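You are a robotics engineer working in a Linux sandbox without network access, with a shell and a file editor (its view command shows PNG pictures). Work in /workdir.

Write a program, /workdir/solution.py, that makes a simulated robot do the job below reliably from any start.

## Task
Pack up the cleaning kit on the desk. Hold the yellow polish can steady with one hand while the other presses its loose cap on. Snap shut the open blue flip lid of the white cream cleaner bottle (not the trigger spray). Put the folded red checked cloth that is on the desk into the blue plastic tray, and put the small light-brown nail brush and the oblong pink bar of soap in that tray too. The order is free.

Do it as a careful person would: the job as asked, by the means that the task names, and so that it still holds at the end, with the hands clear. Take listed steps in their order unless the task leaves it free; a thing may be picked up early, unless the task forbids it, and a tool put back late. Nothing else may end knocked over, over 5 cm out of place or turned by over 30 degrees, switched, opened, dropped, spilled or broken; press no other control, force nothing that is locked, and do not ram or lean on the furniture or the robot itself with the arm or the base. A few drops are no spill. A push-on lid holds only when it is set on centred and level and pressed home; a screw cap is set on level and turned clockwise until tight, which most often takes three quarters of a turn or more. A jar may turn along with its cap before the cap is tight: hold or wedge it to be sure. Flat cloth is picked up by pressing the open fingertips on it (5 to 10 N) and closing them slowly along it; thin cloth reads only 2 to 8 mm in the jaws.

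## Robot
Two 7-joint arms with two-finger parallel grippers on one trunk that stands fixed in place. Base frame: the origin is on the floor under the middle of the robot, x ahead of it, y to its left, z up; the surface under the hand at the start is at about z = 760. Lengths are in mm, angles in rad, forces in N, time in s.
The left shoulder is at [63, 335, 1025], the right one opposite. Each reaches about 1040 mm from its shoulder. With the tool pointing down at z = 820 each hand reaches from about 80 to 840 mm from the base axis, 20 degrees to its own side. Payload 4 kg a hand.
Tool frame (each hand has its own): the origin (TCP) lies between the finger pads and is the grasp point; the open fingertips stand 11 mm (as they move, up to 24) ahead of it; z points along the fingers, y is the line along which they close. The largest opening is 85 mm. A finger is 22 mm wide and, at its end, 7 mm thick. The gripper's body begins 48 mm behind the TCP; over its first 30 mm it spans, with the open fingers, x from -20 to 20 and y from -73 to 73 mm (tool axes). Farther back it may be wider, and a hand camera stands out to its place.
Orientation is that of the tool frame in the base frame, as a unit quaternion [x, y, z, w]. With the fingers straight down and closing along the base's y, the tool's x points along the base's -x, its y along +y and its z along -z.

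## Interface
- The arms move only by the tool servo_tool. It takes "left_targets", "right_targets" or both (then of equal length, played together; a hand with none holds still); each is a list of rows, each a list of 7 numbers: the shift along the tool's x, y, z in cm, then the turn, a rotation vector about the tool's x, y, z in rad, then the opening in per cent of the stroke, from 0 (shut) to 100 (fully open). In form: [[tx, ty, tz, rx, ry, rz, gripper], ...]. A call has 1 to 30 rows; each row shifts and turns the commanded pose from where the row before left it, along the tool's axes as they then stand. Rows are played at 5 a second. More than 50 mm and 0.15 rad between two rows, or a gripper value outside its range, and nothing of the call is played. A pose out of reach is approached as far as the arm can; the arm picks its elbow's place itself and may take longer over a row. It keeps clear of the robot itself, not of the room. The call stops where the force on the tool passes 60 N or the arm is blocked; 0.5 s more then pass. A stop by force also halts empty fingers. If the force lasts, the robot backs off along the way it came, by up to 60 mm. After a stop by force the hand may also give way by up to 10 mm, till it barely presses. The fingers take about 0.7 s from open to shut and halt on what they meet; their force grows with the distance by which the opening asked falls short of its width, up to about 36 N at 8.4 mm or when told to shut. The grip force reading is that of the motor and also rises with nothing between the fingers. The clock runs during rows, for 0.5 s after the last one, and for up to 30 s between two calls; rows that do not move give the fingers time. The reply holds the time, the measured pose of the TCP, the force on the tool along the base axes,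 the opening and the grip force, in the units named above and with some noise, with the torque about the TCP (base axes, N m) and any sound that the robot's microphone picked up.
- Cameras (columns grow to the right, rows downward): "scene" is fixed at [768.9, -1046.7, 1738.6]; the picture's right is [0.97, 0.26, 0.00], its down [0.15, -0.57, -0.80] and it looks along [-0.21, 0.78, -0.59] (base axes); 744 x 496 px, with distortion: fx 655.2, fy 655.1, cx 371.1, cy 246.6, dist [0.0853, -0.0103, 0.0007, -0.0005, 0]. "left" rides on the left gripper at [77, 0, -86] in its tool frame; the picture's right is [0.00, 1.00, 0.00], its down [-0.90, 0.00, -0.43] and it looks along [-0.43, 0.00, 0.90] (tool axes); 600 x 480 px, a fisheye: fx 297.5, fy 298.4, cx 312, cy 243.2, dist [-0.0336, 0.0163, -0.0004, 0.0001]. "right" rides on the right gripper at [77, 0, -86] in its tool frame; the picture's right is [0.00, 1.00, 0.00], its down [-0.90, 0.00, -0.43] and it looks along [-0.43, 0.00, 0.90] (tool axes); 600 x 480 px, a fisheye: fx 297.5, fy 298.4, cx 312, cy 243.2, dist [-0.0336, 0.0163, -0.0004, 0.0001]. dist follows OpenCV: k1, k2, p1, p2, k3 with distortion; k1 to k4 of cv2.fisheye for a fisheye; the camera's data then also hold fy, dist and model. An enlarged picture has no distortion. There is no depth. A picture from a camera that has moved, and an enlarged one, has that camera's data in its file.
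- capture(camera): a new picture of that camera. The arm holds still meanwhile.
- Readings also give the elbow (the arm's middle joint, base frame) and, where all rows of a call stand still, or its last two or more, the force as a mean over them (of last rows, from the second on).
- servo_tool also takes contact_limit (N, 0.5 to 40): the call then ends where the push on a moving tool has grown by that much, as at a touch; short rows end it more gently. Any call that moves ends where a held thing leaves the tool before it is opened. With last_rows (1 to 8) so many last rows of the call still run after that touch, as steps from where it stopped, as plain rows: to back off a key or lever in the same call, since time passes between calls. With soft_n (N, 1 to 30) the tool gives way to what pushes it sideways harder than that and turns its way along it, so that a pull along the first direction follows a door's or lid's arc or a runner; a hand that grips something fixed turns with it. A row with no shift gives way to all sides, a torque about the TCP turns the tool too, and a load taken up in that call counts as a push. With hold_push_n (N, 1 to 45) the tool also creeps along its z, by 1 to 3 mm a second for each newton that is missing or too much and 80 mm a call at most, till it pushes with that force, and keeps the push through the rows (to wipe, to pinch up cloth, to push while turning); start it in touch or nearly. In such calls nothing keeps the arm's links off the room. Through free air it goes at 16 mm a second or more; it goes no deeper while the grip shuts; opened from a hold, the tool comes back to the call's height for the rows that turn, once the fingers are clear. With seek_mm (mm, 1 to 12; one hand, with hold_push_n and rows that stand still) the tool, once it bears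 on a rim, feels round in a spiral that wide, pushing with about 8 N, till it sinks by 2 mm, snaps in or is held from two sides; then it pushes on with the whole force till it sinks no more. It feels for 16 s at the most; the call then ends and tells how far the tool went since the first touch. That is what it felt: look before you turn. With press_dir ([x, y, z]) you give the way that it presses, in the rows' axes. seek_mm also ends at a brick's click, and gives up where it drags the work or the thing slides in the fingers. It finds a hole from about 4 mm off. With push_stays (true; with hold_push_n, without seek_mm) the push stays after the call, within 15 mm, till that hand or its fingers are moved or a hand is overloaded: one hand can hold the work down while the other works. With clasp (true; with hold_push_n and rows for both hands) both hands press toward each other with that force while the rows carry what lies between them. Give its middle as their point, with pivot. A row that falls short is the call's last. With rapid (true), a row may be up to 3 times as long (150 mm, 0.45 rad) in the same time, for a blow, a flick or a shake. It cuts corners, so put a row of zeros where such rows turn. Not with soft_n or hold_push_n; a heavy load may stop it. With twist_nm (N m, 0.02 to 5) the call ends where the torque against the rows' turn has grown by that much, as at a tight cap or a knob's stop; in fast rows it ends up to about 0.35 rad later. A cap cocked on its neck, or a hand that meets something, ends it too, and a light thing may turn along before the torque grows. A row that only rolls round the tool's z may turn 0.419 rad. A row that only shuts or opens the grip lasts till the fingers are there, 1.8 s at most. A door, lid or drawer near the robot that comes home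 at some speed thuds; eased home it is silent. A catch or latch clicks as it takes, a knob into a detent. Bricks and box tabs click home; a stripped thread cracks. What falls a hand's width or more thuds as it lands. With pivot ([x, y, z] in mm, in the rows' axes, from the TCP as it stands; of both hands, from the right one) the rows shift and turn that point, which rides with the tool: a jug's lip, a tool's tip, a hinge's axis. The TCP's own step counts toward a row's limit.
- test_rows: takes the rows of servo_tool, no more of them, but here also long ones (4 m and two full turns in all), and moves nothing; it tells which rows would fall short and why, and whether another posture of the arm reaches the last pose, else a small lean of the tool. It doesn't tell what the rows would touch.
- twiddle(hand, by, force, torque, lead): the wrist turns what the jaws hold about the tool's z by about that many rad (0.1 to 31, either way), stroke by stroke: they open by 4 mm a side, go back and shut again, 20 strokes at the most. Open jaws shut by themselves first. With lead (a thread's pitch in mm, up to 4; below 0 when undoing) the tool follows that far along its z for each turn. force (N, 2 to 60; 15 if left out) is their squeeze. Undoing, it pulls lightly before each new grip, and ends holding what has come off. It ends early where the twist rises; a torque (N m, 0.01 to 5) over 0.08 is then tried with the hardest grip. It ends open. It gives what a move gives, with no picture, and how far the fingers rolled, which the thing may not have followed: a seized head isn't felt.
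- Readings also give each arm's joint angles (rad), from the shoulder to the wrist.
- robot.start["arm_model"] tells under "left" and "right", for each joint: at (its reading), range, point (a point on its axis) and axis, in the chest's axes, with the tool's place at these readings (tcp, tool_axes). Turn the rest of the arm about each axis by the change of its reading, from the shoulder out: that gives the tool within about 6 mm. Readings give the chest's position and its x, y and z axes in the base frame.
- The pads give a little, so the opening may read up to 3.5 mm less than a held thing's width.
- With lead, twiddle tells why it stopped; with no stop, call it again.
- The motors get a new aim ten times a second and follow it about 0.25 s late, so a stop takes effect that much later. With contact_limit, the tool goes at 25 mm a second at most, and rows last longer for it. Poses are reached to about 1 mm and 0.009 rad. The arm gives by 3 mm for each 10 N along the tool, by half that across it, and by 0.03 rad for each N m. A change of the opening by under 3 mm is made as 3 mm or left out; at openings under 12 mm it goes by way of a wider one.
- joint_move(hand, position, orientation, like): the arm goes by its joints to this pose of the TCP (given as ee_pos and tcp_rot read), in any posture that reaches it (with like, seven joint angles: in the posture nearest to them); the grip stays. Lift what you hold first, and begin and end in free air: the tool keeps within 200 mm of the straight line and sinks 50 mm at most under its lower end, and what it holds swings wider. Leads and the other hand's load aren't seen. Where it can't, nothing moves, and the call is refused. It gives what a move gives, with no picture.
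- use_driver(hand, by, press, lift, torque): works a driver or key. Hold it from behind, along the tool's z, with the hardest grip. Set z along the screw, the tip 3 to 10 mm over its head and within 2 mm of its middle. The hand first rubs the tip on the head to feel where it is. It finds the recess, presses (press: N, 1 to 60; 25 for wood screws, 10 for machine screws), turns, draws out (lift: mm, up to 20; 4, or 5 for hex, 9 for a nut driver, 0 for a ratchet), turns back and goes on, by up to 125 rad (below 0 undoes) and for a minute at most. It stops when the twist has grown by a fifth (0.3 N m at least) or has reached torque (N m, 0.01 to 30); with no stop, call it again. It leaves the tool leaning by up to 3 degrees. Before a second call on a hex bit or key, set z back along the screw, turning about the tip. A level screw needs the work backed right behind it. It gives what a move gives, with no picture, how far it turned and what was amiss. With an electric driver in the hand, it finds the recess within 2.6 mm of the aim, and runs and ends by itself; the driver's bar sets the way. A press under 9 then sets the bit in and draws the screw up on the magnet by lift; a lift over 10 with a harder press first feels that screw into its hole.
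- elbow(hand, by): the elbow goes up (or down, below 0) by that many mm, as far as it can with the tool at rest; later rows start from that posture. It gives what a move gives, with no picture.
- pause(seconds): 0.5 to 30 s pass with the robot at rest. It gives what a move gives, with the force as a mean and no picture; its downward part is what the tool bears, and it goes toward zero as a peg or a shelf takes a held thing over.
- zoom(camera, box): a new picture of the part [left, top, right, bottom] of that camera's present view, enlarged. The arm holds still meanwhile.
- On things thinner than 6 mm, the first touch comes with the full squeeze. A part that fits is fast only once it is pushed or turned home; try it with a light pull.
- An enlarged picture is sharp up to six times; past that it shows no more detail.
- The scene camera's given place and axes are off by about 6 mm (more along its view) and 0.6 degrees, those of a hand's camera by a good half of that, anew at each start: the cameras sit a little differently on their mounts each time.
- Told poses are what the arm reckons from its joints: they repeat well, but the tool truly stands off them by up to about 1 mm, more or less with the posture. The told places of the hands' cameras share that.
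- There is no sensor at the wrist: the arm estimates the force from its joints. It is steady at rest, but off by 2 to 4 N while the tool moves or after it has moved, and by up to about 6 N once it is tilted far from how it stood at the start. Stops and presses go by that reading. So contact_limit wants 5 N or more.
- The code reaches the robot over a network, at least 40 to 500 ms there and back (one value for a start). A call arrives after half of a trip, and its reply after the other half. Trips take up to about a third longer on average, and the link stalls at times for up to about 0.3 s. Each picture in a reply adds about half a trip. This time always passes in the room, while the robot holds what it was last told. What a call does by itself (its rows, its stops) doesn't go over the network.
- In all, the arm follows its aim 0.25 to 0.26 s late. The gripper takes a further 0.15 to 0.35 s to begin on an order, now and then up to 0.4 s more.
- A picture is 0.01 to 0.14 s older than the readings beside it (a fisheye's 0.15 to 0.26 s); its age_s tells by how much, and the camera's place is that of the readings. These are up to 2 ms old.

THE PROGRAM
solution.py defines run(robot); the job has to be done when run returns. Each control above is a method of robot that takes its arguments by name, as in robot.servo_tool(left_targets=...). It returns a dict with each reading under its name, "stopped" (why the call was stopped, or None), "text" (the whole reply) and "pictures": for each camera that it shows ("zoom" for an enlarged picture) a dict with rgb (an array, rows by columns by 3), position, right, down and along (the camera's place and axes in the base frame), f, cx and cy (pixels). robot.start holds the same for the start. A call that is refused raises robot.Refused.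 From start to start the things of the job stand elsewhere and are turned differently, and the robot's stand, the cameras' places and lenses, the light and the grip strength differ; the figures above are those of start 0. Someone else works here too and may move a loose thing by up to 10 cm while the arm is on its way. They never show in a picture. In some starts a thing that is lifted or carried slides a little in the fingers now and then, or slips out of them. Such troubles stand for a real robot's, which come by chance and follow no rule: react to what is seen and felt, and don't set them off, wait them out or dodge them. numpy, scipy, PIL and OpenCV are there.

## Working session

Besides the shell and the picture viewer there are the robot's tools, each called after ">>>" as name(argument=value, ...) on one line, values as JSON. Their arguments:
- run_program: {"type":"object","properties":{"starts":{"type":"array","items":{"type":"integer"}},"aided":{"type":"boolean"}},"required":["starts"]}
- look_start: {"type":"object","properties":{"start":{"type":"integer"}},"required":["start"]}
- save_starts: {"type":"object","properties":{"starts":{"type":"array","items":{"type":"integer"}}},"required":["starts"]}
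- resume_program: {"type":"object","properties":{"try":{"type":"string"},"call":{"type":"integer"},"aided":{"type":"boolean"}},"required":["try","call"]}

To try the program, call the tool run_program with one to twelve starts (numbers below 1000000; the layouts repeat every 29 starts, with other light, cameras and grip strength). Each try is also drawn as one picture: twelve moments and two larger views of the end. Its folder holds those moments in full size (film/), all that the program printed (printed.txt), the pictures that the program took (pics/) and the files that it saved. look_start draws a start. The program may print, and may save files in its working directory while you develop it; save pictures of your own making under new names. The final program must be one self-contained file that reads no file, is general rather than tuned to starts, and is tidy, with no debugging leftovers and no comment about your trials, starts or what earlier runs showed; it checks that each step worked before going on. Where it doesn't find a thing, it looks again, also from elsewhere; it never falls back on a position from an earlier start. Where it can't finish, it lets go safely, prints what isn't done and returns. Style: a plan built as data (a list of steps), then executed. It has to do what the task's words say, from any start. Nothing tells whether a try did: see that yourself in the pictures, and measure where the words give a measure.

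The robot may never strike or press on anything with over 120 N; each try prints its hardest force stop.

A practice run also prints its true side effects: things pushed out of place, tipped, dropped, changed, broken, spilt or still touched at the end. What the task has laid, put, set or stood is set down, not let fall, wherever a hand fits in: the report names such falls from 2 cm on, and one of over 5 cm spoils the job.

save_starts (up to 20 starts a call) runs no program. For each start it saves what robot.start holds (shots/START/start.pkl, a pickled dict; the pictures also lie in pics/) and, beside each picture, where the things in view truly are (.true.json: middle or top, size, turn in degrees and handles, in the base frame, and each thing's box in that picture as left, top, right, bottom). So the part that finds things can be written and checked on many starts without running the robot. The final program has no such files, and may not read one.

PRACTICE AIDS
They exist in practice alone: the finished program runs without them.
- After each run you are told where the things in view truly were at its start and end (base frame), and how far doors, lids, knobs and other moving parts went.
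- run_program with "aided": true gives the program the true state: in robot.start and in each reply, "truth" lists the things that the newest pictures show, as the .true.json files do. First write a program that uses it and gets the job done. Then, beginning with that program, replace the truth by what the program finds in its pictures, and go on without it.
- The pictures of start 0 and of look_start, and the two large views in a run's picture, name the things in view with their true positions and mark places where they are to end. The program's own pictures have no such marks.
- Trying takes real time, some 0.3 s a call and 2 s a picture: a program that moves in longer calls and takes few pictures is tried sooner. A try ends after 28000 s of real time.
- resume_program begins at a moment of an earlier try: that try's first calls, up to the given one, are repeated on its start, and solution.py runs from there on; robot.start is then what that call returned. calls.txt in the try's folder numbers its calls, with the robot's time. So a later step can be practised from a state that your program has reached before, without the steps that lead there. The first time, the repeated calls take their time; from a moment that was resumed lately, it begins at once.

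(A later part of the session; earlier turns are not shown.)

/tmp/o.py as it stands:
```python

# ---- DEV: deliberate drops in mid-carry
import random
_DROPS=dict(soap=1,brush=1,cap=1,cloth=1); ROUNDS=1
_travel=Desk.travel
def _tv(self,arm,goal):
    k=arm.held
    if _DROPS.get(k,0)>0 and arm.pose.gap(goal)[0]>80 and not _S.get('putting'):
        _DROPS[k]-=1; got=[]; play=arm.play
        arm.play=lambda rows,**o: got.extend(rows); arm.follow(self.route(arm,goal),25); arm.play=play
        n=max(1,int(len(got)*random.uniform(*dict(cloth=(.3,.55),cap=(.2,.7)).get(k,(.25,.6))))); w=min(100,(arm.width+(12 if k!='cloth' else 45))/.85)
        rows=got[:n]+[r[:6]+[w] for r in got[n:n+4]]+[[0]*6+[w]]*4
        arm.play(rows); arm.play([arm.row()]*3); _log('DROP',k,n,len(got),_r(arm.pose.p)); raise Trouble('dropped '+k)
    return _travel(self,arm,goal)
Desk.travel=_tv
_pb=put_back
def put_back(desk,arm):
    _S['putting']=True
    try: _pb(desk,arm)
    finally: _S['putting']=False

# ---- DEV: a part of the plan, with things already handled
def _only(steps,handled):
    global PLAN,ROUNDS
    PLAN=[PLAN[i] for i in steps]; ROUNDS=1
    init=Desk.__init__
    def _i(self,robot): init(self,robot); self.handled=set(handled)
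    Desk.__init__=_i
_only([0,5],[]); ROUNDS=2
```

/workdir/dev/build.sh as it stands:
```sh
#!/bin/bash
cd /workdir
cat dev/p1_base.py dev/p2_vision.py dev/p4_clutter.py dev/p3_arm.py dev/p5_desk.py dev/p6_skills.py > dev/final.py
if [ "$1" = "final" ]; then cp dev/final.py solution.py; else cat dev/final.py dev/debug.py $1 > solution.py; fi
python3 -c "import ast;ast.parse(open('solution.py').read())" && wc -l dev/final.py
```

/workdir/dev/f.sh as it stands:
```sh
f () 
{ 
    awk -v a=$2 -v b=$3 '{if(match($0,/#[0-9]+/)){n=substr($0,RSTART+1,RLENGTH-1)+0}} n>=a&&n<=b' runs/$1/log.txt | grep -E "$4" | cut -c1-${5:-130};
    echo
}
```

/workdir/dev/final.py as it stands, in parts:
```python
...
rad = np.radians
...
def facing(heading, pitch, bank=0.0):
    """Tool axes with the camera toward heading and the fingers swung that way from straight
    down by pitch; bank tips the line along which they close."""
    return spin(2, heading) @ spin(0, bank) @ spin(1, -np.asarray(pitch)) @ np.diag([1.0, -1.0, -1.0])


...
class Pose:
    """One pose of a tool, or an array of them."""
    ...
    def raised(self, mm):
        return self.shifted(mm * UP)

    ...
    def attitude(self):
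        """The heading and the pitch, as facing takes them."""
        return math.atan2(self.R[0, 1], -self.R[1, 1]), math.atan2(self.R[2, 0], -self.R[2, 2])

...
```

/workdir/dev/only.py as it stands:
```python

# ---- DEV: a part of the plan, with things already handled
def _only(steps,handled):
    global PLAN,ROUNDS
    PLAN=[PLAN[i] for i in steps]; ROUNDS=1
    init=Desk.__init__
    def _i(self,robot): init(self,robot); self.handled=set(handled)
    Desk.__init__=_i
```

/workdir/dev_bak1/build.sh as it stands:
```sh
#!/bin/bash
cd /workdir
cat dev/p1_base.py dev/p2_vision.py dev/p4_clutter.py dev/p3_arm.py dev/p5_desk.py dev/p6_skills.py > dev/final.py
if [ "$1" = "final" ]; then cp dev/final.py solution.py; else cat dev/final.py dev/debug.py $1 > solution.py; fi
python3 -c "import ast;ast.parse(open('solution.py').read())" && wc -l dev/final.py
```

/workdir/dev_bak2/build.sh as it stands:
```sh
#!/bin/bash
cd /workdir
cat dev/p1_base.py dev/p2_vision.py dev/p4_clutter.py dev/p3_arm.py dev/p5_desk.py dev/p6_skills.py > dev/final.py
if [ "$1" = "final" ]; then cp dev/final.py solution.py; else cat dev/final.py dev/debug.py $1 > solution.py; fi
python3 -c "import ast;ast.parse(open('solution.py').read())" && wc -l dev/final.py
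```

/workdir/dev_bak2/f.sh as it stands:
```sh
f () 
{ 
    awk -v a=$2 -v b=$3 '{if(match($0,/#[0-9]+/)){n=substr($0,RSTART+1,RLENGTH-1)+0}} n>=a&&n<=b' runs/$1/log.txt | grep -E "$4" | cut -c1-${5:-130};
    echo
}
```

```bash
cd /workdir && python3 - <<'EOF'
import re,glob,numpy as np
for f in sorted(glob.glob('runs/0[12]*/log.txt')):
    prev=None
    for l in open(f):
        m=re.search(r'^#(\d+) .*\[(soap|brush|cap|can) \[(.*?)\] t(\d+)\]',l)
        if not m:
            if l.startswith('==') or l.startswith('DROP'): prev=None
            continue
        p=np.array(m[3].split(','),float); w=float(re.search(r' w([\d.]+)',l)[1]); cur=(m[2],p,int(m[4]),w)
        if prev and prev[0]==cur[0] and (abs(w-prev[3])<3 or 'left the tool' in l) and 'touch' not in l and (np.linalg.norm(p-prev[1])>3.5 or (abs(cur[2]-prev[2])>4 and abs(cur[2]-prev[2])<40)) and not re.search(r' [lr] (6 \d+|19 |2 \[)',l[:22]):
            print(f[5:-8],'#'+m[1],m[2],prev[1],prev[2],'->',p,cur[2],'LEFT' if 'left the tool' in l else '',l.split()[2:4])
        prev=cur
EOF
grep -l "left the tool" runs/0[12]*/log.txt | wc -l; grep -h "TROUBLE.*left the tool" runs/0[012]*/log.txt | wc -l; ls runs | wc -l
```

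```text
010_start2 #72 brush [0. 1. 8.] 0 -> [ 1. -0. 12.] 0  ['l', '20']
011_start1 #95 soap [ 1. -0.  6.] 2 -> [-94. -23. 182.] 84 LEFT ['l', '29']
012_start10 #72 brush [-1. -1. 16.] 0 -> [-1. -0. 16.] 8  ['l', '28']
012_start11 #115 brush [ 4. -1.  8.] 0 -> [-10. -65.  67.] 0 LEFT ['l', '17']
012_start5 #75 brush [-4.  1. 10.] 0 -> [-5. -0. 14.] 4  ['r', '9']
012_start8 #55 soap [-4.  0.  7.] 4 -> [-6. -0. 17.] 6  ['l', '24']
012_start9 #84 brush [-0. -0.  8.] 0 -> [-2.  0. 11.] 1  ['l', '30']
013_start11 #59 soap [-0. -0. 10.] 5 -> [-5. -1. 15.] 6  ['l', '11']
013_start14 #92 brush [-0.  0.  8.] 0 -> [-1.  0. 15.] 0  ['l', '17']
013_start4 #57 soap [-0. -0. 11.] 4 -> [-3. -1. 18.] 6  ['l', '21']
016_start34 #58 soap [-1.  1. 10.] 0 -> [-1.  1. 10.] 5  ['l', '21']
016_start35 #57 soap [ 1. -0. 14.] 0 -> [-0.  0. 14.] 8  ['l', '13']
016_start35 #60 soap [-0.  0. 14.] 8 -> [ 0. -0. 14.] 3  ['l', '11']
018_start38 #243 cap [12. -0. -1.] 115 -> [12. -1. -1.] 105  ['r', '15']
018_start40 #181 brush [ 1. -0. 19.] 1 -> [ 1. -0. 26.] 1  ['l', '11']
018_start41 #256 cap [-4. -0.  8.] 0 -> [13. 46. 95.] 90 LEFT ['l', '20']
018_start41 #288 cap [-2. -0.  3.] 90 -> [ 2.  0. -5.] 164  ['r', '16']
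020_start40 #77 cap [-4. -1.  2.] 180 -> [-74. -11.  96.] 180 LEFT ['r', '16']
10
5
87
```

```bash
cd /workdir && cat > dev/slide.py <<'EOF'

# ---- DEV: as if the cap had slid and tilted in the fingers
import random
_cp=capping
def capping(desk,side,can,balls):
    c,pick,seat=_cp(desk,side,can,balls)
    if pick is None: return c,pick,seat
    s=_S.setdefault('sign',random.choice([-1,1])); h,p=seat.attitude()
    return c,pick.raised(9),Pose(seat.p,facing(h,p+s*rad(9)))
EOF
(cat dev/slide.py dev/only.py; echo '_only([0,5],[]); ROUNDS=1') > /tmp/o.py; dev/build.sh /tmp/o.py
```

```text
1672 dev/final.py
```

>>> run_program(starts=[59,60,61,62], aided=true)

```text
start 59: the program ran to its end; ended at 569 s after 228 calls; force stops 0; side effects: none; picture: runs/021_start59/film.png
truly, at the start (base frame, mm): furniture polish can middle [797.0, 71.0, 857.0], turned -53.0 degrees; cream cleaner flip lid middle [620.0, -280.0, 987.0], turned to 80.0 degrees (shut 0.0, open 150.0); checked cloth middle [518.0, 227.0, 765.0], its own corners [[615.0, 131.0, 761.0], [603.0, 131.0, 768.0], [618.0, 173.0, 766.0], [614.0, 148.0, 764.0]], 25% lying open; blue plastic tray middle [577.0, -97.0, 790.0], turned -97.0 degrees; nail brush middle [783.0, 158.0, 777.0], turned -20.0 degrees; bar of soap middle [792.0, 360.0, 775.0], turned 75.0 degrees; cream cleaner middle [620.0, -300.0, 863.0], turned 0.0 degrees
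truly, at the end (base frame, mm): furniture polish can middle [706.0, 70.0, 857.0], turned -54.0 degrees; cream cleaner flip lid middle [620.0, -280.0, 987.0], turned to 80.0 degrees (shut 0.0, open 150.0); checked cloth middle [518.0, 227.0, 765.0], its own corners [[615.0, 131.0, 761.0], [603.0, 131.0, 768.0], [618.0, 173.0, 766.0], [614.0, 148.0, 764.0]], 25% lying open; blue plastic tray middle [577.0, -97.0, 790.0], turned -97.0 degrees; nail brush middle [783.0, 158.0, 777.0], turned -20.0 degrees; bar of soap middle [792.0, 360.0, 775.0], turned 75.0 degrees; cream cleaner middle [620.0, -300.0, 863.0], turned 0.0 degrees; lid middle [463.0, -352.0, 786.0], turned -67.0 degrees
truly, parts that move: cream cleaner flip lid turns from 0 (shut) to 150 (open) degrees: 80 at the start, 80 to 80 on the way, 80 at the end; spray bottle trigger turns from 0 (shut) to 20 (open) degrees: -0 at the start, -0 to -0 on the way, -0 at the end
#26 the right hand was stopped: r3 the held thing left the tool
#128 there is no clear way for the right hand
#174 there is no clear way for the right hand
#219 there is no clear way for the right hand
Not done: press the cap on the can

start 60: the program ran to its end; ended at 123 s after 44 calls; force stops 0; side effects: none; picture: runs/021_start60/film.png
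truly, at the start (base frame, mm): furniture polish can middle [770.0, 24.0, 857.0], turned -85.0 degrees; cream cleaner flip lid middle [570.0, -230.0, 987.0], turned to 80.0 degrees (shut 0.0, open 150.0); checked cloth middle [468.0, 277.0, 765.0], its own corners [[565.0, 181.0, 761.0], [553.0, 181.0, 768.0], [568.0, 223.0, 766.0], [564.0, 198.0, 764.0]], 25% lying open; blue plastic tray middle [529.0, -35.0, 790.0], turned 94.0 degrees; nail brush middle [691.0, 395.0, 777.0], turned 72.0 degrees; bar of soap middle [812.0, 153.0, 775.0], turned -38.0 degrees; cream cleaner middle [570.0, -250.0, 863.0], turned 0.0 degrees
truly, at the end (base frame, mm): furniture polish can middle [770.0, 25.0, 857.0], turned -85.0 degrees; cream cleaner flip lid middle [570.0, -230.0, 987.0], turned to 80.0 degrees (shut 0.0, open 150.0); checked cloth middle [468.0, 277.0, 765.0], its own corners [[565.0, 181.0, 761.0], [553.0, 181.0, 768.0], [568.0, 223.0, 766.0], [564.0, 198.0, 764.0]], 25% lying open; blue plastic tray middle [529.0, -35.0, 790.0], turned 94.0 degrees; nail brush middle [691.0, 395.0, 777.0], turned 72.0 degrees; bar of soap middle [812.0, 153.0, 775.0], turned -38.0 degrees; cream cleaner middle [570.0, -250.0, 863.0], turned 0.0 degrees; spray bottle trigger middle [894.0, 344.0, 985.0], turned to -0.0 degrees (shut 0.0, open 20.0); tumbler middle [770.0, -580.0, 806.0], turned 0.0 degrees; coaster middle [610.0, -690.0, 763.0], turned 0.0 degrees
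truly, parts that move: cream cleaner flip lid turns from 0 (shut) to 150 (open) degrees: 80 at the start, 80 to 80 on the way, 80 at the end; spray bottle trigger turns from 0 (shut) to 20 (open) degrees: -0 at the start, -0 to -0 on the way, -0 at the end
All done.

start 61: the program ran to its end; ended at 427 s after 172 calls; force stops 0; side effects: none; picture: runs/021_start61/film.png
truly, at the start (base frame, mm): furniture polish can middle [834.0, -109.0, 857.0], turned -45.0 degrees; cream cleaner flip lid middle [570.0, -330.0, 987.0], turned to 80.0 degrees (shut 0.0, open 150.0); checked cloth middle [468.0, 177.0, 765.0], its own corners [[565.0, 81.0, 761.0], [553.0, 81.0, 768.0], [568.0, 123.0, 766.0], [564.0, 98.0, 764.0]], 25% lying open; blue plastic tray middle [472.0, -110.0, 790.0], turned 178.0 degrees; nail brush middle [727.0, 93.0, 777.0], turned -64.0 degrees; bar of soap middle [839.0, 127.0, 775.0], turned 17.0 degrees; cream cleaner middle [570.0, -350.0, 863.0], turned 0.0 degrees
truly, at the end (base frame, mm): furniture polish can middle [833.0, -111.0, 857.0], turned -46.0 degrees; cream cleaner flip lid middle [570.0, -330.0, 987.0], turned to 80.0 degrees (shut 0.0, open 150.0); checked cloth middle [468.0, 177.0, 765.0], its own corners [[565.0, 81.0, 761.0], [553.0, 81.0, 768.0], [568.0, 123.0, 766.0], [564.0, 98.0, 764.0]], 25% lying open; blue plastic tray middle [472.0, -110.0, 790.0], turned 178.0 degrees; nail brush middle [727.0, 93.0, 777.0], turned -64.0 degrees; bar of soap middle [839.0, 127.0, 775.0], turned 17.0 degrees; cream cleaner middle [570.0, -350.0, 863.0], turned 0.0 degrees; spray bottle trigger middle [894.0, 244.0, 985.0], turned to -0.0 degrees (shut 0.0, open 20.0)
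truly, parts that move: cream cleaner flip lid turns from 0 (shut) to 150 (open) degrees: 80 at the start, 80 to 80 on the way, 80 at the end; spray bottle trigger turns from 0 (shut) to 20 (open) degrees: -0 at the start, -0 to -0 on the way, -0 at the end
#24 there is no clear way for the right hand
#70 there is no clear way for the right hand
#117 there is no clear way for the right hand
#163 there is no clear way for the right hand
Not done: press the cap on the can

start 62: the program ran to its end; ended at 123 s after 50 calls; force stops 0; side effects: none; picture: runs/021_start62/film.png
truly, at the start (base frame, mm): furniture polish can middle [798.0, 111.0, 857.0], turned -116.0 degrees; cream cleaner flip lid middle [570.0, -280.0, 987.0], turned to 80.0 degrees (shut 0.0, open 150.0); checked cloth middle [468.0, 227.0, 765.0], its own corners [[565.0, 131.0, 761.0], [553.0, 131.0, 768.0], [568.0, 173.0, 766.0], [564.0, 148.0, 764.0]], 25% lying open; blue plastic tray middle [483.0, -66.0, 790.0], turned 168.0 degrees; nail brush middle [722.0, 5.0, 777.0], turned -56.0 degrees; bar of soap middle [769.0, 200.0, 775.0], turned -178.0 degrees; cream cleaner middle [570.0, -300.0, 863.0], turned 0.0 degrees
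truly, at the end (base frame, mm): furniture polish can middle [798.0, 112.0, 857.0], turned -116.0 degrees; cream cleaner flip lid middle [570.0, -280.0, 987.0], turned to 80.0 degrees (shut 0.0, open 150.0); checked cloth middle [468.0, 227.0, 765.0], its own corners [[565.0, 131.0, 761.0], [553.0, 131.0, 768.0], [568.0, 173.0, 766.0], [564.0, 148.0, 764.0]], 25% lying open; blue plastic tray middle [483.0, -66.0, 790.0], turned 168.0 degrees; nail brush middle [722.0, 5.0, 777.0], turned -56.0 degrees; bar of soap middle [769.0, 200.0, 775.0], turned -178.0 degrees; cream cleaner middle [570.0, -300.0, 863.0], turned 0.0 degrees; spray bottle trigger middle [894.0, 294.0, 985.0], turned to -0.0 degrees (shut 0.0, open 20.0); tumbler middle [770.0, -630.0, 806.0], turned 0.0 degrees
truly, parts that move: cream cleaner flip lid turns from 0 (shut) to 150 (open) degrees: 80 at the start, 80 to 80 on the way, 80 at the end; spray bottle trigger turns from 0 (shut) to 20 (open) degrees: -0 at the start, -0 to -0 on the way, -0 at the end
All done.
```

```bash
cd /workdir && source dev/f.sh; f 021_start60 24 40 '.' 150; f 021_start62 24 44 '.' 150; f 021_start59 22 28 '.' 150; f 021_start59 120 130 '.' 150; f 021_start61 18 28 '.' 150
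```

```text
#24 t77 r 3 [750,-89.1,849] [15,31] F[-1,-1,-1] w52.4 J[-0.1,1.3,0.3,0.4,-0.4]   [cap [-10,1,15] t0]
#25 t82 r 14 [768.8,25.5,1011.8] [60,39] F[-0,-1,-0] w52.4 J[-0.8,0.8,0.3,0.9,0.6]   [cap [-9,1,17] t8]
#26 t83 r 3 [769.1,26.2,995.4] [60,40] F[-1,0,2] w56.4 J[-0.8,0.8,0.3,0.9,0.6]   [cap [-10,1,16] t9]
   edge can [769.4,24.7,921] err [-0.6,0.7,1]
   edge cap [769.5,30.5,953.6] err [-1.5,2.5,7.6]
#28 t85 r 2 [768.9,20.7,995.1] [60,40] F[-1,-1,1] w56.4 J[-0.8,0.9,0.3,0.9,0.6]   [cap [-10,0,15] t9]
   edge can [769.4,24.7,921] err [-0.6,0.7,1]
   edge cap [770,26.3,954.1] err [-0,4.3,8.1]
#30 t87 r 1 [767.9,18.3,995.1] [60,40] F[0,-0,1] w56.4 J[-0.8,0.9,0.3,0.9,0.6]   [cap [-10,1,15] t9]
   edge can [769.1,25,921.2] err [-0.9,1,1.2]
   edge cap [769,24.7,953.8] err [-1,4.7,7.9]
#32 t90 r 13 6 [768,19.1,972] [60,40] F[0,-2,1] w56.4 J[-0.8,0.9,0.3,0.8,0.6] STOP r11 touch  [cap [-10,1,15] t9]
#33 t92 r 6 6 [767.9,19.2,971.9] [60,40] F[-1,-1,1] w56.4 J[-0.8,0.9,0.3,0.8,0.6] STOP r4 touch  [cap [-9,1,15] t9]
#34 t94 r 6 12 [767.3,20.8,970.1] [60,40] F[-3,-1,10] w56.4 J[-0.8,0.9,0.3,0.8,0.6]   [cap [-10,1,15] t7]
#35 t96 r 6 20 [768.7,22.8,966.9] [60,41] F[-4,0,18] w56.0 J[-0.8,0.9,0.3,0.8,0.6]  HEARD snap [cap [-10,1,14] t0]
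#36 t98 r 2 [768.5,22.4,966.9] [60,41] F[-1,-2,0] w85.2 J[-0.8,0.9,0.3,0.8,0.6]   [cap [-10,0,14] t0]
#37 t100 r 6 [768.1,17,1008.6] [60,39] F[1,-1,-1] w85.2 J[-0.8,0.8,0.3,0.9,0.6]   
#38 t101 r 2 [768.4,19.6,1027.7] [60,40] F[0,-2,-1] w85.2 J[-0.8,0.8,0.3,1,0.6]   
#39 t106 r 16 [541,-481.1,1128.8] [5,14] F[1,-1,-0] w85.2 J[-0.6,1.3,0.1,1.4,0.3]   
#40 t108 r swing [540.6,-480.1,1130.3] [5,14] F[-1,-2,0] w85.2 J[0,1.3,-0.1,1.4,0.5]   

#24 t67 l 3 [750.8,-138.8,848.7] [-60,31] F[2,1,-3] w51.7 J[-0.3,0.6,-0.1,0.9,0.6]   [cap [-9,0,17] t0]
#25 t72 l 15 [797.2,110.5,1013.7] [-30,40] F[2,2,-2] w51.7 J[-0.2,1.1,-0.1,0.6,0.4]   [cap [-9,-0,17] t9]
#26 t74 l 3 [797.5,110.7,995.2] [-30,40] F[2,2,-1] w56.4 J[-0.2,1.2,-0.2,0.6,0.4]   [cap [-9,0,15] t9]
   edge can [796.5,112.7,922.2] err [-1.5,0.7,2.2]
   edge cap [799.5,109.8,949.7] err [-0.5,0.8,3.7]
#28 t75 l 1 [793.9,113.1,994.7] [-30,40] F[2,2,-1] w56.4 J[-0.2,1.2,-0.2,0.6,0.4]   [cap [-9,0,16] t9]
   edge can [796.6,112.7,922.2] err [-1.4,0.7,2.2]
   edge cap [797.3,111,948.7] err [0.3,-0,2.7]
#30 t76 l 1 [793.1,115.3,994.4] [-30,40] F[2,2,-1] w56.4 J[-0.2,1.2,-0.2,0.6,0.4]   [cap [-9,-0,15] t9]
   edge can [796.5,112.7,922.2] err [-1.5,0.7,2.2]
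   edge cap [796.5,113.1,948.4] err [0.5,-0.9,3.4]
#32 t79 l 11 6 [792.9,115.6,971] [-30,40] F[3,2,1] w56.4 J[-0.2,1.2,-0.2,0.5,0.4] STOP r11 touch  [cap [-8,-0,15] t9]
#33 t81 l 6 12 [793.3,114.4,969.5] [-30,40] F[-0,2,10] w56.4 J[-0.2,1.2,-0.2,0.5,0.4]   [cap [-9,-0,15] t7]
#34 t83 l 6 20 [795.2,113.5,966.8] [-30,41] F[-1,1,18] w56.0 J[-0.2,1.3,-0.2,0.4,0.4]   [cap [-9,-0,15] t2]
#35 t85 l 2 [794.9,113.6,968.3] [-30,41] F[1,2,-1] w84.8 J[-0.2,1.3,-0.2,0.5,0.4]   [cap [-9,-0,15] t0]
#36 t87 l 5 [792.3,116.4,1003.9] [-30,39] F[2,2,-1] w84.8 J[-0.2,1.2,-0.1,0.6,0.4]   
#37 t88 l 3 [793,115.2,1026.9] [-30,40] F[2,3,-2] w84.8 J[-0.2,1.1,-0.1,0.6,0.4]   
#38 t90 l 2 [793,115.3,1026.8] [-30,40] F[2,2,-1] w0.0 J[-0.2,1.1,-0.1,0.6,0.4]   
#39 t92 l 2 [790.6,116.1,1017.3] [-30,40] F[3,3,-1] w0.0 J[-0.2,1.2,-0.1,0.6,0.4]   
#40 t94 l 9 6 [791.2,115.7,1002.5] [-30,40] F[2,2,-1] w0.0 J[-0.2,1.2,-0.1,0.6,0.4] STOP r9 touch  
#41 t96 l 6 20 [792.1,115.5,1000.8] [-30,42] F[-2,3,19] w0.0 J[-0.2,1.2,-0.2,0.5,0.4]   
#42 t98 l 6 28 [792.2,115.3,1000.4] [-30,43] F[-4,4,27] w0.0 J[-0.2,1.3,-0.2,0.5,0.4]  HEARD snap 
#43 t99 l 4 [789.9,116.3,1010.4] [-30,38] F[2,2,-3] w0.0 J[-0.2,1.1,-0.1,0.7,0.4]   
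#44 t100 l 4 [790.4,115.6,1041.5] [-30,40] F[2,2,-2] w0.0 J[-0.2,1.1,-0.1,0.7,0.4]   

#22 t71 r 9 14 [785.1,-139.9,844.6] [0,22] F[1,-0,0] w85.2 J[-0.1,1,0.2,0.8,-0.4]   
   see#23 cap 1 [802,-141] 0  q0.89 err[2,-1] z786 tilt0
#24 t74 r 9 14 [802.2,-140.8,803.1] [-0,22] F[-0,-0,1] w85.2 J[-0.1,0.9,0.2,0.8,-0.4]   
#25 t76 r 2 [802.4,-140.7,804] [0,22] F[0,-0,3] w52.4 J[-0.1,0.9,0.2,0.8,-0.4]   
#26 t78 r 3 [801.9,-140.8,848.4] [-0,22] F[0,-1,0] w43.2 J[-0.1,0.9,0.2,0.9,-0.4] STOP r3 the held thing left the tool  [cap [23,-12,74] t91]
TROUBLE the right hand was stopped: r3 the held thing left the tool
== let_go right cpu11
#27 t79 r 2 [801.9,-140.4,848.7] [-0,22] F[0,-1,-0] w84.8 J[-0.1,0.9,0.2,0.9,-0.4]   [cap [18,-11,73] t90]
== let_go left cpu11
#28 t81 l 2 [706.2,70,877.7] [-7,85] F[-1,2,0] w85.2 J[-0.2,1.9,-0.4,-1.4,0.2]   [can [-21,-0,3] t0]

#120 t299 l 12 14 [704.8,69.7,876.7] [-10,85] F[-2,2,-1] w85.2 J[-0.2,2,-0.3,-1.5,0.2]   
#121 t301 l 2 [704.5,69.9,877.1] [-10,85] F[-2,1,-1] w55.9 J[-0.2,2,-0.3,-1.5,0.2]   
#122 t305 r 14 [461.9,-317,886.8] [-90,22] F[1,1,1] w85.2 J[0.5,1.9,0.2,0.9,-1.9]   
   see#123 cap 1 [463,-352] -10  q0.67 err[1,0] z786 tilt0
#124 t308 r 10 14 [462.6,-335.5,844.2] [-90,22] F[2,1,1] w85.2 J[0.5,1.9,0.2,0.7,-1.9]   
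   see#125 cap 1 [463,-352] -10  q0.78 err[1,0] z786 tilt0
#126 t311 r 9 14 [462.7,-351.9,803.8] [-90,22] F[0,0,2] w85.2 J[0.5,2,0.2,0.6,-1.9]   
#127 t313 r 2 [462.7,-351.8,805] [-90,22] F[-0,1,4] w52.4 J[0.5,2,0.2,0.6,-1.9]   
#128 t314 r 3 [463,-352.6,849.7] [-90,22] F[0,1,-1] w52.9 J[0.5,1.9,0.2,0.7,-1.8]   [cap [-8,0,17] t0]
TROUBLE there is no clear way for the right hand
== let_go right cpu38
== put_back right cpu38
#129 t319 r 19 6 [462.8,-352.4,804.8] [-90,22] F[-0,2,0] w52.9 J[0.5,2,0.2,0.6,-1.9] STOP r18 touch  [cap [-7,-0,17] t0]
#130 t320 r 2 [462.8,-352.4,804.8] [-90,22] F[0,1,0] w73.3 J[0.5,2,0.2,0.6,-1.9]   [cap [-7,-0,17] t0]

#18 t59 r 13 [725.5,-230.8,880.2] [60,31] F[1,-1,1] w85.0 J[-0.6,1.2,0,0.8,1.1]   
   see#19 cap 1 [751,-191] 0  q0.85 err[1,-1] z786 tilt0
#20 t62 r 10 14 [738.4,-210.3,840.3] [60,31] F[1,-1,1] w85.0 J[-0.6,1.2,0,0.7,1.1]   
   see#21 cap 1 [750,-190] 0  q0.84 err[0,0] z786 tilt0
#22 t64 r 9 14 [750.8,-189.7,803.2] [60,31] F[1,-2,2] w85.0 J[-0.6,1.2,0,0.7,1.1]   
#23 t66 r 2 [750.2,-190,804.1] [60,31] F[2,-1,4] w52.8 J[-0.6,1.2,0,0.7,1.1]   
#24 t68 r 3 [750.9,-190.3,848.1] [60,31] F[0,-1,-1] w52.8 J[-0.6,1.1,0,0.8,1]   [cap [-9,-0,16] t0]
TROUBLE there is no clear way for the right hand
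== let_go right cpu10
== put_back right cpu10
#25 t72 r 18 6 [750.5,-190.5,804] [60,31] F[0,-1,0] w52.8 J[-0.6,1.2,0,0.7,1.1] STOP r17 touch  [cap [-9,1,15] t0]
#26 t73 r 2 [750.6,-190.5,804] [60,31] F[0,-1,0] w72.8 J[-0.6,1.2,0,0.7,1.1]   [cap [-9,0,15] t0]
#27 t75 r 5 [750.8,-191.1,873.6] [60,31] F[-1,-2,-2] w72.8 J[-0.6,1.1,0,0.8,1]   
#28 t76 r 2 [750.9,-191,873.7] [60,31] F[-1,-2,-2] w84.7 J[-0.6,1.1,0,0.8,1]   
== let_go left cpu10
```

```bash
cd /workdir && ls && wc -l dev/p*.py && cat dev/build.sh && cat dev/p1_base.py dev/p3_arm.py
```

```text
dev
dev_bak1
dev_bak2
mont.py
pics
runs
shots
solution.py
start0
tab.py
view
  243 dev/p1_base.py
  363 dev/p2_vision.py
  163 dev/p3_arm.py
   46 dev/p4_clutter.py
  225 dev/p5_desk.py
  632 dev/p6_skills.py
    9 dev/pt2.py
   19 dev/pt3.py
   57 dev/ptest.py
 1757 total
#!/bin/bash
cd /workdir
cat dev/p1_base.py dev/p2_vision.py dev/p4_clutter.py dev/p3_arm.py dev/p5_desk.py dev/p6_skills.py > dev/final.py
if [ "$1" = "final" ]; then cp dev/final.py solution.py; else cat dev/final.py dev/debug.py $1 > solution.py; fi
python3 -c "import ast;ast.parse(open('solution.py').read())" && wc -l dev/final.py
"""Pack up the cleaning kit: shut the flip lid, fill the tray and cap the polish can.

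Things are found by laying their outlines over colour maps of the pictures.  Hand poses are
picked from many candidates by reach and by clearance, and every step is checked by touch,
sound or sight before the next begins.  Lengths are in mm, angles in rad, forces in N.
"""
import itertools
import math
from dataclasses import dataclass, replace
from functools import partial

import cv2
import numpy as np
from scipy import ndimage
from scipy.spatial.distance import cdist
from scipy.spatial.transform import Rotation

DESK = 760.0
UP = np.array([0.0, 0.0, 1.0])
rad = np.radians


class Trouble(Exception):
    """A step did not go as it should; it is begun again from a fresh look."""


class Moved(Trouble):
    """A thing was not where the step expected it, but its new place has been seen."""


def cheapest(options, complaint):
    """The other items of the option (cost, ...) that costs least."""
    cost, *choice = min(options, key=lambda option: option[0], default=(np.inf,))
    if not np.isfinite(cost):
        raise Trouble(complaint)
    return choice


# --------------------------------------------------------------------------- geometry

def unit(v):
    return v / np.linalg.norm(v, axis=-1, keepdims=True)


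def spin(axis, angle):
    """Rotation matrices about a coordinate axis (0, 1 or 2), one for each angle."""
    angle = np.asarray(angle, float)
    i, j = (axis + 1) % 3, (axis + 2) % 3
    m = np.zeros(angle.shape + (3, 3))
    m[..., axis, axis] = 1
    m[..., i, i] = m[..., j, j] = np.cos(angle)
    m[..., j, i], m[..., i, j] = np.sin(angle), -np.sin(angle)
    return m


def facing(heading, pitch, bank=0.0):
    """Tool axes with the camera toward heading and the fingers swung that way from straight
    down by pitch; bank tips the line along which they close."""
    return spin(2, heading) @ spin(0, bank) @ spin(1, -np.asarray(pitch)) @ np.diag([1.0, -1.0, -1.0])


def grid(*axes):
    """Every combination of the axes' values, as one flat array for each axis."""
    return [a.ravel() for a in np.meshgrid(*axes, indexing="ij")]


def wrapped(angle, period=2 * math.pi):
    return (angle + period / 2) % period - period / 2


@dataclass
class Pose:
    """One pose of a tool, or an array of them."""
    p: np.ndarray
    R: np.ndarray

    def __getitem__(self, index):
        return Pose(self.p[index], self.R[index])

    def shifted(self, by):
        return Pose(self.p + by, self.R)

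    def raised(self, mm):
        return self.shifted(mm * UP)

    def backed(self, mm):
        return self.shifted(-mm * self.R[..., 2])

    def carry(self, points):
        """Points given in the tool's axes, in the base frame."""
        return self.p[..., None, :] + points @ np.swapaxes(self.R, -1, -2)

    def attitude(self):
        """The heading and the pitch, as facing takes them."""
        return math.atan2(self.R[0, 1], -self.R[1, 1]), math.atan2(self.R[2, 0], -self.R[2, 2])

    def turn_to(self, other):
        """The rotation vector that leads to another pose, in this one's axes."""
        return Rotation.from_matrix(np.swapaxes(self.R, -1, -2) @ other.R).as_rotvec()

    def gap(self, other):
        """The distance and the angle to another pose."""
        return np.linalg.norm(other.p - self.p, axis=-1), np.linalg.norm(self.turn_to(other), axis=-1)

    def toward(self, other, count):
        """This many poses, evenly spaced from this one to another, along a new first axis."""
        turns = np.linspace(0, self.turn_to(other), count)
        turns = Rotation.from_rotvec(turns.reshape(-1, 3)).as_matrix().reshape(turns.shape + (3,))
        return Pose(np.linspace(self.p, other.p, count), self.R @ turns)


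def turned_about(point, R):
    """Poses that share one point."""
    return Pose(np.tile(point, (len(R), 1)), R)


# --------------------------------------------------------------------------- the things

SIZES = {"tray": (303, 255, 60), "cloth": (190, 190, 30), "soap": (87, 57, 30), "brush": (95, 36, 34),
         "can": (57, 57, 195), "cap": (57, 57, 52), "bottle": (46, 80, 205)}
CORNERS = {"tray": 24, "cloth": 10, "soap": 23, "brush": 10, "can": 28.5, "cap": 28.5, "bottle": 18}
TRAY_FLOOR = np.array([128.0, 104.0])   # half sizes of its flat inside
BAND = (146.0, 160.0)                   # heights between which the can is yellow all round
CAP_SEAT = 164.0                        # height of the seated cap's rim over the can's foot
HINGE = np.array([20.0, 0.0, 207.0])    # of the flip lid, in the bottle's axes
LID_TOP = 8.0                           # the lid's outer face stands this far off the hinge


@dataclass
class Thing:
    kind: str
    foot: np.ndarray                    # middle of its underside
    yaw: float = 0.0                    # of its length; of the bottle, toward the hinge
    lid: float = 0.0                    # how far the bottle's lid stands open
    tipped: int = 0                     # quarter turns about its length, after a fall
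    extent: tuple = None                # the cloth's size as it lies

    @property
    def size(self):
        length, width, height = self.extent or SIZES[self.kind]
        return (length, height, width) if self.tipped % 2 else (length, width, height)

    @property
    def corner(self):
        return 8 if self.tipped % 2 else CORNERS[self.kind]

    @property
    def middle(self):
        return self.foot + self.size[2] / 2 * UP

    @property
    def axes(self):
        return spin(2, self.yaw)

    def local(self, points):
        return (points - self.foot) @ self.axes

    def placed(self, points):
        return self.foot + points @ self.axes.T

    def shaped(self, points):
        """Points of the upright thing, where they are as it lies."""
        if not self.tipped:
            return self.placed(points)
        return self.middle + (points - SIZES[self.kind][2] / 2 * UP) @ (self.axes @ spin(0, self.tipped * math.pi / 2)).T


def ring(length, width, corner, z):
    """Points round a level rectangle with rounded corners."""
    a = rad(np.arange(4.5, 360, 9))
    way = np.column_stack([np.cos(a), np.sin(a)])
    xy = np.sign(way) * (np.array([length, width]) / 2 - corner) + corner * way
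    return np.column_stack([xy, np.full(len(a), z)])


def body(kind, *levels):
    """Points of a convex solid: the kind's ground plan, drawn in by some mm at each height."""
    length, width, _ = SIZES[kind]
    return np.vstack([ring(length - 2 * d, width - 2 * d, max(CORNERS[kind] - d, 1), z) for z, d in levels])


def disc(radius, low, high):
    return np.vstack([ring(2 * radius, 2 * radius, radius, z) for z in (low, high)])


SHAPES = {"tray": body("tray", (60, 0), (54, 0), (0, 22)),
          "hollow": body("tray", (60, 28), (5, 32)),
          "soap": body("soap", (0, 10), (5, 2.5), (15, 0), (25, 2.5), (30, 10)),
          "brush": body("brush", (14, 0), (30, 0), (34, 3)),
          "flank": np.array([(x, y, z) for x, y in ((-47, 10), (-39, 18), (39, 18), (47, 10)) for z in (16, 33)]),
          "bristles": body("brush", (0, 3), (14, 4)),
          "cap": body("cap", (0, 1), (49, 1.5), (52, 4)),
          "label": disc(28, 5, BAND[0]), "band": disc(28, *BAND),
          "dome": body("can", (BAND[1], 0.5), (172, 3.5), (184, 13), (195, 21)),
          "can": body("can", (0, 0), (165, 0), (195, 20)),
          "bottle": body("bottle", (0, 0), (165, 0), (190, 12)),
          "shoulder": body("bottle", (135, 0), (160, 1), (186, 10)),
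          "neck": disc(19.3, 190, 205),
          "lid": disc(19.3, -2, LID_TOP) - [20, 0, 0]}
# A part is all in its thing's colour, partly so, white or grey, or holds other things.
PLAIN, MIXED, PALE, ROOMY = (1, 0, 0, 0), (0, 1, 0, 0), (0, 0, 1, 0), (0, 0, 0, 1)
PAINT = {("tray", 0): (("tray", PLAIN), ("hollow", ROOMY)),
         ("can", 0): (("label", MIXED), ("band", PLAIN), ("dome", PALE)),
         ("brush", 1): (("brush", ROOMY), ("bristles", PALE), ("flank", PLAIN)),
         ("brush", 2): (("brush", PLAIN), ("bristles", MIXED))}


def coloured_parts(thing):
    """The convex parts that show the thing's colour, in the order in which they cover each other."""
    if thing.kind == "bottle":
        lid = HINGE + SHAPES["lid"] @ spin(1, thing.lid).T
        parts = [(SHAPES["shoulder"], PALE), (SHAPES["neck"], PLAIN), (lid, PLAIN)]
    else:
        parts = [(SHAPES[name], paint) for name, paint in PAINT.get((thing.kind, thing.tipped), [(thing.kind, PLAIN)])]
    return [(thing.shaped(points), paint) for points, paint in parts]


def plan_distance(local, half, corner):
    """Signed distance from a rectangle with rounded corners."""
    d = np.abs(local[..., :2]) - (np.asarray(half) - corner)
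    return np.linalg.norm(np.maximum(d, 0), axis=-1) + np.minimum(d.max(axis=-1), 0) - corner


def column_distance(beside, above):
    """Signed distance from an upright column, given those from its side and from its top."""
    return np.hypot(np.maximum(beside, 0), np.maximum(above, 0)) + np.minimum(np.maximum(beside, above), 0)


def distance(thing, points):
    """Signed distance of points from a thing."""
    local = thing.local(points)
    z = local[..., 2]
    length, width, height = thing.size
    beside = plan_distance(local, (length / 2, width / 2), thing.corner)
    if thing.kind == "tray":
        inside = plan_distance(local, TRAY_FLOOR, 12) - np.clip(z, 0, height) / 6
        return column_distance(np.maximum(beside, -inside), z - height)
    if thing.kind == "bottle":
        lid = column_distance(plan_distance(local - [15, 0, 0], (36, 22), 15), z - 250)
        return np.minimum(column_distance(beside, z - 195), lid)
    if thing.kind == "can":
        return np.minimum(column_distance(beside, z - 175), column_distance(beside + 13, z - height))
    return column_distance(beside, z - height)


# --------------------------------------------------------------------------- the arms

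SIDES = {"left": 1, "right": -1}
UPPER_ARM, FOREARM, HAND, STROKE = 420.8, 314.3, 309.5, 85.0
MOST_PUSH, GIVE = 45, 0.29              # the most that the arm holds by itself; the mm it gives for each N
DOWN, LEVEL = 1, -1                     # the ways the wrist bends: to work from above, or from the side


def shoulder(side):
    return np.array([61.0, SIDES[side] * 332.0, 1025.0])


def bearing(side, point):
    """The heading from the shoulder to a point."""
    way = point - shoulder(side)
    return np.arctan2(way[..., 1], way[..., 0])


def fingertip(opening):
    """How far the fingertips stand ahead of the TCP."""
    return 24 - 13 * (opening / STROKE) ** 2.6


def hand_balls(opening):
    """Balls (x, y, z, radius) that fill the gripper, its camera and the wrist, in the tool's axes."""
    tip, half = fingertip(opening), opening / 2
    finger = [(x, half + 4, tip - z, 5) for x in (-6, 6) for z in (5, 17, 30)]
    finger += [(0, half + 10, tip - 41, 14), (0, 21 + 0.8 * half, tip - 60, 18), (0, 46 + 0.12 * opening, -80, 19),
               (0, 22, -69, 22), (0, 30, -98, 26)]
    paired = np.array(finger + [(57, 24, -154, 29)], float)
    single = [(82, 0, -98, 21), (52, 0, -104, 19), (-33, 0, -102, 27), (0, 0, -125, 42)]
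    single += [(0, 0, -z, 50) for z in np.linspace(165, HAND, 5)]
    return np.vstack([paired, paired * [1, -1, 1, 1], single])


def posture(side, pose):
    """For tool poses: the elbow's place and the joint angles when the elbow stands up, and the wrist's
    distance from the shoulder."""
    way = pose.backed(HAND).p - shoulder(side)
    far = np.linalg.norm(way, axis=-1)
    span = np.clip(far, 200, UPPER_ARM + FOREARM - 0.01)
    heading = np.arctan2(way[..., 1], way[..., 0])
    lean = np.arccos(way[..., 2] / far) - np.arccos((UPPER_ARM ** 2 + span ** 2 - FOREARM ** 2) / (2 * UPPER_ARM * span))
    bend = np.arccos((span ** 2 - UPPER_ARM ** 2 - FOREARM ** 2) / (2 * UPPER_ARM * FOREARM))
    elbow = shoulder(side) + UPPER_ARM * (spin(2, heading) @ spin(1, lean))[..., 2]
    m = np.swapaxes(spin(2, heading) @ spin(1, lean + bend), -1, -2) @ pose.R @ spin(2, math.pi)
    way = np.where(m[..., 0, 2] < 0, -1, 1)
    twist, flex = np.arctan2(way * m[..., 1, 2], way * m[..., 0, 2]), way * np.arccos(np.clip(m[..., 2, 2], -1, 1))
    roll = np.arctan2(way * m[..., 2, 1], -way * m[..., 2, 0])
    sign = SIDES[side]
    return elbow, np.stack([-sign * heading, lean, 0 * lean, bend, sign * twist, flex, sign * roll], axis=-1), far


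def in_reach(joints, far, margin):
    return (far > 262 + 3 * margin) & (far < 731 - margin) & (np.abs(joints[..., 5:]) < [1.98, 2.85]).all(axis=-1)


def strain(side, pose, wrist):
    """How awkward poses are with the wrist bent this way; endless where they are out of reach."""
    _, joints, far = posture(side, pose)
    twist, flex, roll = np.moveaxis(joints[..., 4:], -1, 0)
    cost = (np.maximum(far - 690, 0) / 30 + (twist / 1.5) ** 2 + (roll / 2.2) ** 2
            + 5 * np.maximum(0.4 - wrist * flex, 0) + 4 * np.maximum(0.25 - joints[..., 1], 0))
    return np.where(in_reach(joints, far, 7) & (wrist * flex > 0.18) & (np.abs(twist) < 1.4), cost, np.inf)


def arm_balls(side, pose, opening, load=None, elbow=None):
    """Balls that fill the whole arm and its load at these poses, in the base frame."""
    balls = hand_balls(opening) if load is None else np.vstack([hand_balls(opening), load])
    elbow = (posture(side, pose)[0] if elbow is None else elbow)[..., None, :]
    wrist = pose.backed(HAND).p[..., None, :]
    shares = np.linspace(0, 0.84, 6)[:, None]
    links = [elbow + shares * (end - elbow) for end in (wrist, shoulder(side))]
    centres = np.concatenate([pose.carry(balls[:, :3]), *links], axis=-2)
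    radii = np.concatenate([balls[:, 3], np.full(2 * len(shares), 58.0)])
    return np.concatenate([centres, np.broadcast_to(radii[:, None], centres.shape[:-1] + (1,))], axis=-1)


class Arm:
    """One arm: its latest readings and its plain moves."""

    def __init__(self, robot, side):
        self.robot, self.side = robot, side
        self.asked = STROKE             # the opening it was last told
        self.held = None                # the kind of thing in its jaws
        self.load = None                # balls round that thing while it is carried, in the tool's axes
        self.source = None              # the pose at which that thing was taken
        self.tint = None                # of the desk in its camera
        self.mount = None               # how far that camera sits off its told place
        self.sounds = ""
        self.read(robot.start)

    def read(self, reply):
        position, turn, self.width, force, elbow, joints = (
            reply[f"{self.side}_{name}"] for name in ("ee_pos", "tcp_rot", "width", "force", "elbow", "joint angles"))
        self.pose = Pose(np.array(position, float), Rotation.from_quat(turn).as_matrix())
        self.force, self.elbow, self.joints = np.array(force), np.array(elbow), np.array(joints)
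        self.sounds += str(reply.get("heard") or "")

    def balls(self):
        return arm_balls(self.side, self.pose, min(self.width, STROKE), self.load, self.elbow)

    def play(self, rows, **options):
        """Play rows; returns why they were stopped, if they were."""
        for first in range(0, len(rows), 30):
            reply = self.robot.servo_tool(**{self.side + "_targets": rows[first:first + 30]}, **options)
            self.read(reply)
            if reply["stopped"]:
                return reply["stopped"]
        return None

    def row(self, shift=(0, 0, 0), turn=(0, 0, 0)):
        return [*(float(mm) / 10 for mm in shift), *map(float, turn), float(np.clip(100 * self.asked / STROKE, 0, 100))]

    def follow(self, poses, step, **options):
        """Go straight from pose to pose, by this many mm a row; returns why it was stopped, if it was."""
        rows, last = [], self.pose
        for pose in poses:
            far, angle = last.gap(pose)
            if far < 0.1 and angle < 0.001:
                continue
            count = math.ceil(max(far / step, angle / min(0.12, step / 150)))
            way, turn = last.toward(pose, count + 1), last.turn_to(pose) / count
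            rows += [self.row((way.p[i + 1] - way.p[i]) @ way.R[i], turn) for i in range(count)]
            last = pose
        return self.play(rows, **options)

    def move(self, *poses, step=35, **options):
        """Go through free air."""
        stopped = self.follow(poses, step, **options)
        if not stopped and self.pose.gap(poses[-1])[0] > 4:
            stopped = self.follow(poses[-1:], 10, **options)
        if stopped:
            raise Trouble(f"the {self.side} hand was stopped: {stopped}")
        far, angle = self.pose.gap(poses[-1])
        if far > 8 or angle > 0.08:
            raise Trouble(f"the {self.side} hand fell short by {far:.0f} mm")

    def creep(self, pose):
        """Go slowly to a pose close to things, ready to stop at a touch."""
        self.move(pose, step=5, contact_limit=14)

    def sink(self, depth, force, step=2.0):
        """Go down until the push has grown by this force; tells whether it did."""
        return bool(self.follow([self.pose.raised(-depth)], step, contact_limit=force))

    def grip(self, opening):
        if self.asked != min(opening, STROKE):
            self.asked = min(opening, STROKE)
            self.play([self.row()] * 2)

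    def swing(self, pose, tries=3):
        """Go by the joints into the elbow-up posture at a pose."""
        try:
            self.read(self.robot.joint_move(hand=self.side, position=pose.p.tolist(),
                                            orientation=Rotation.from_matrix(pose.R).as_quat().tolist(),
                                            like=posture(self.side, pose)[1].tolist()))
        except self.robot.Refused:
            if tries == 1:
                raise
            self.swing(pose, tries - 1)
```

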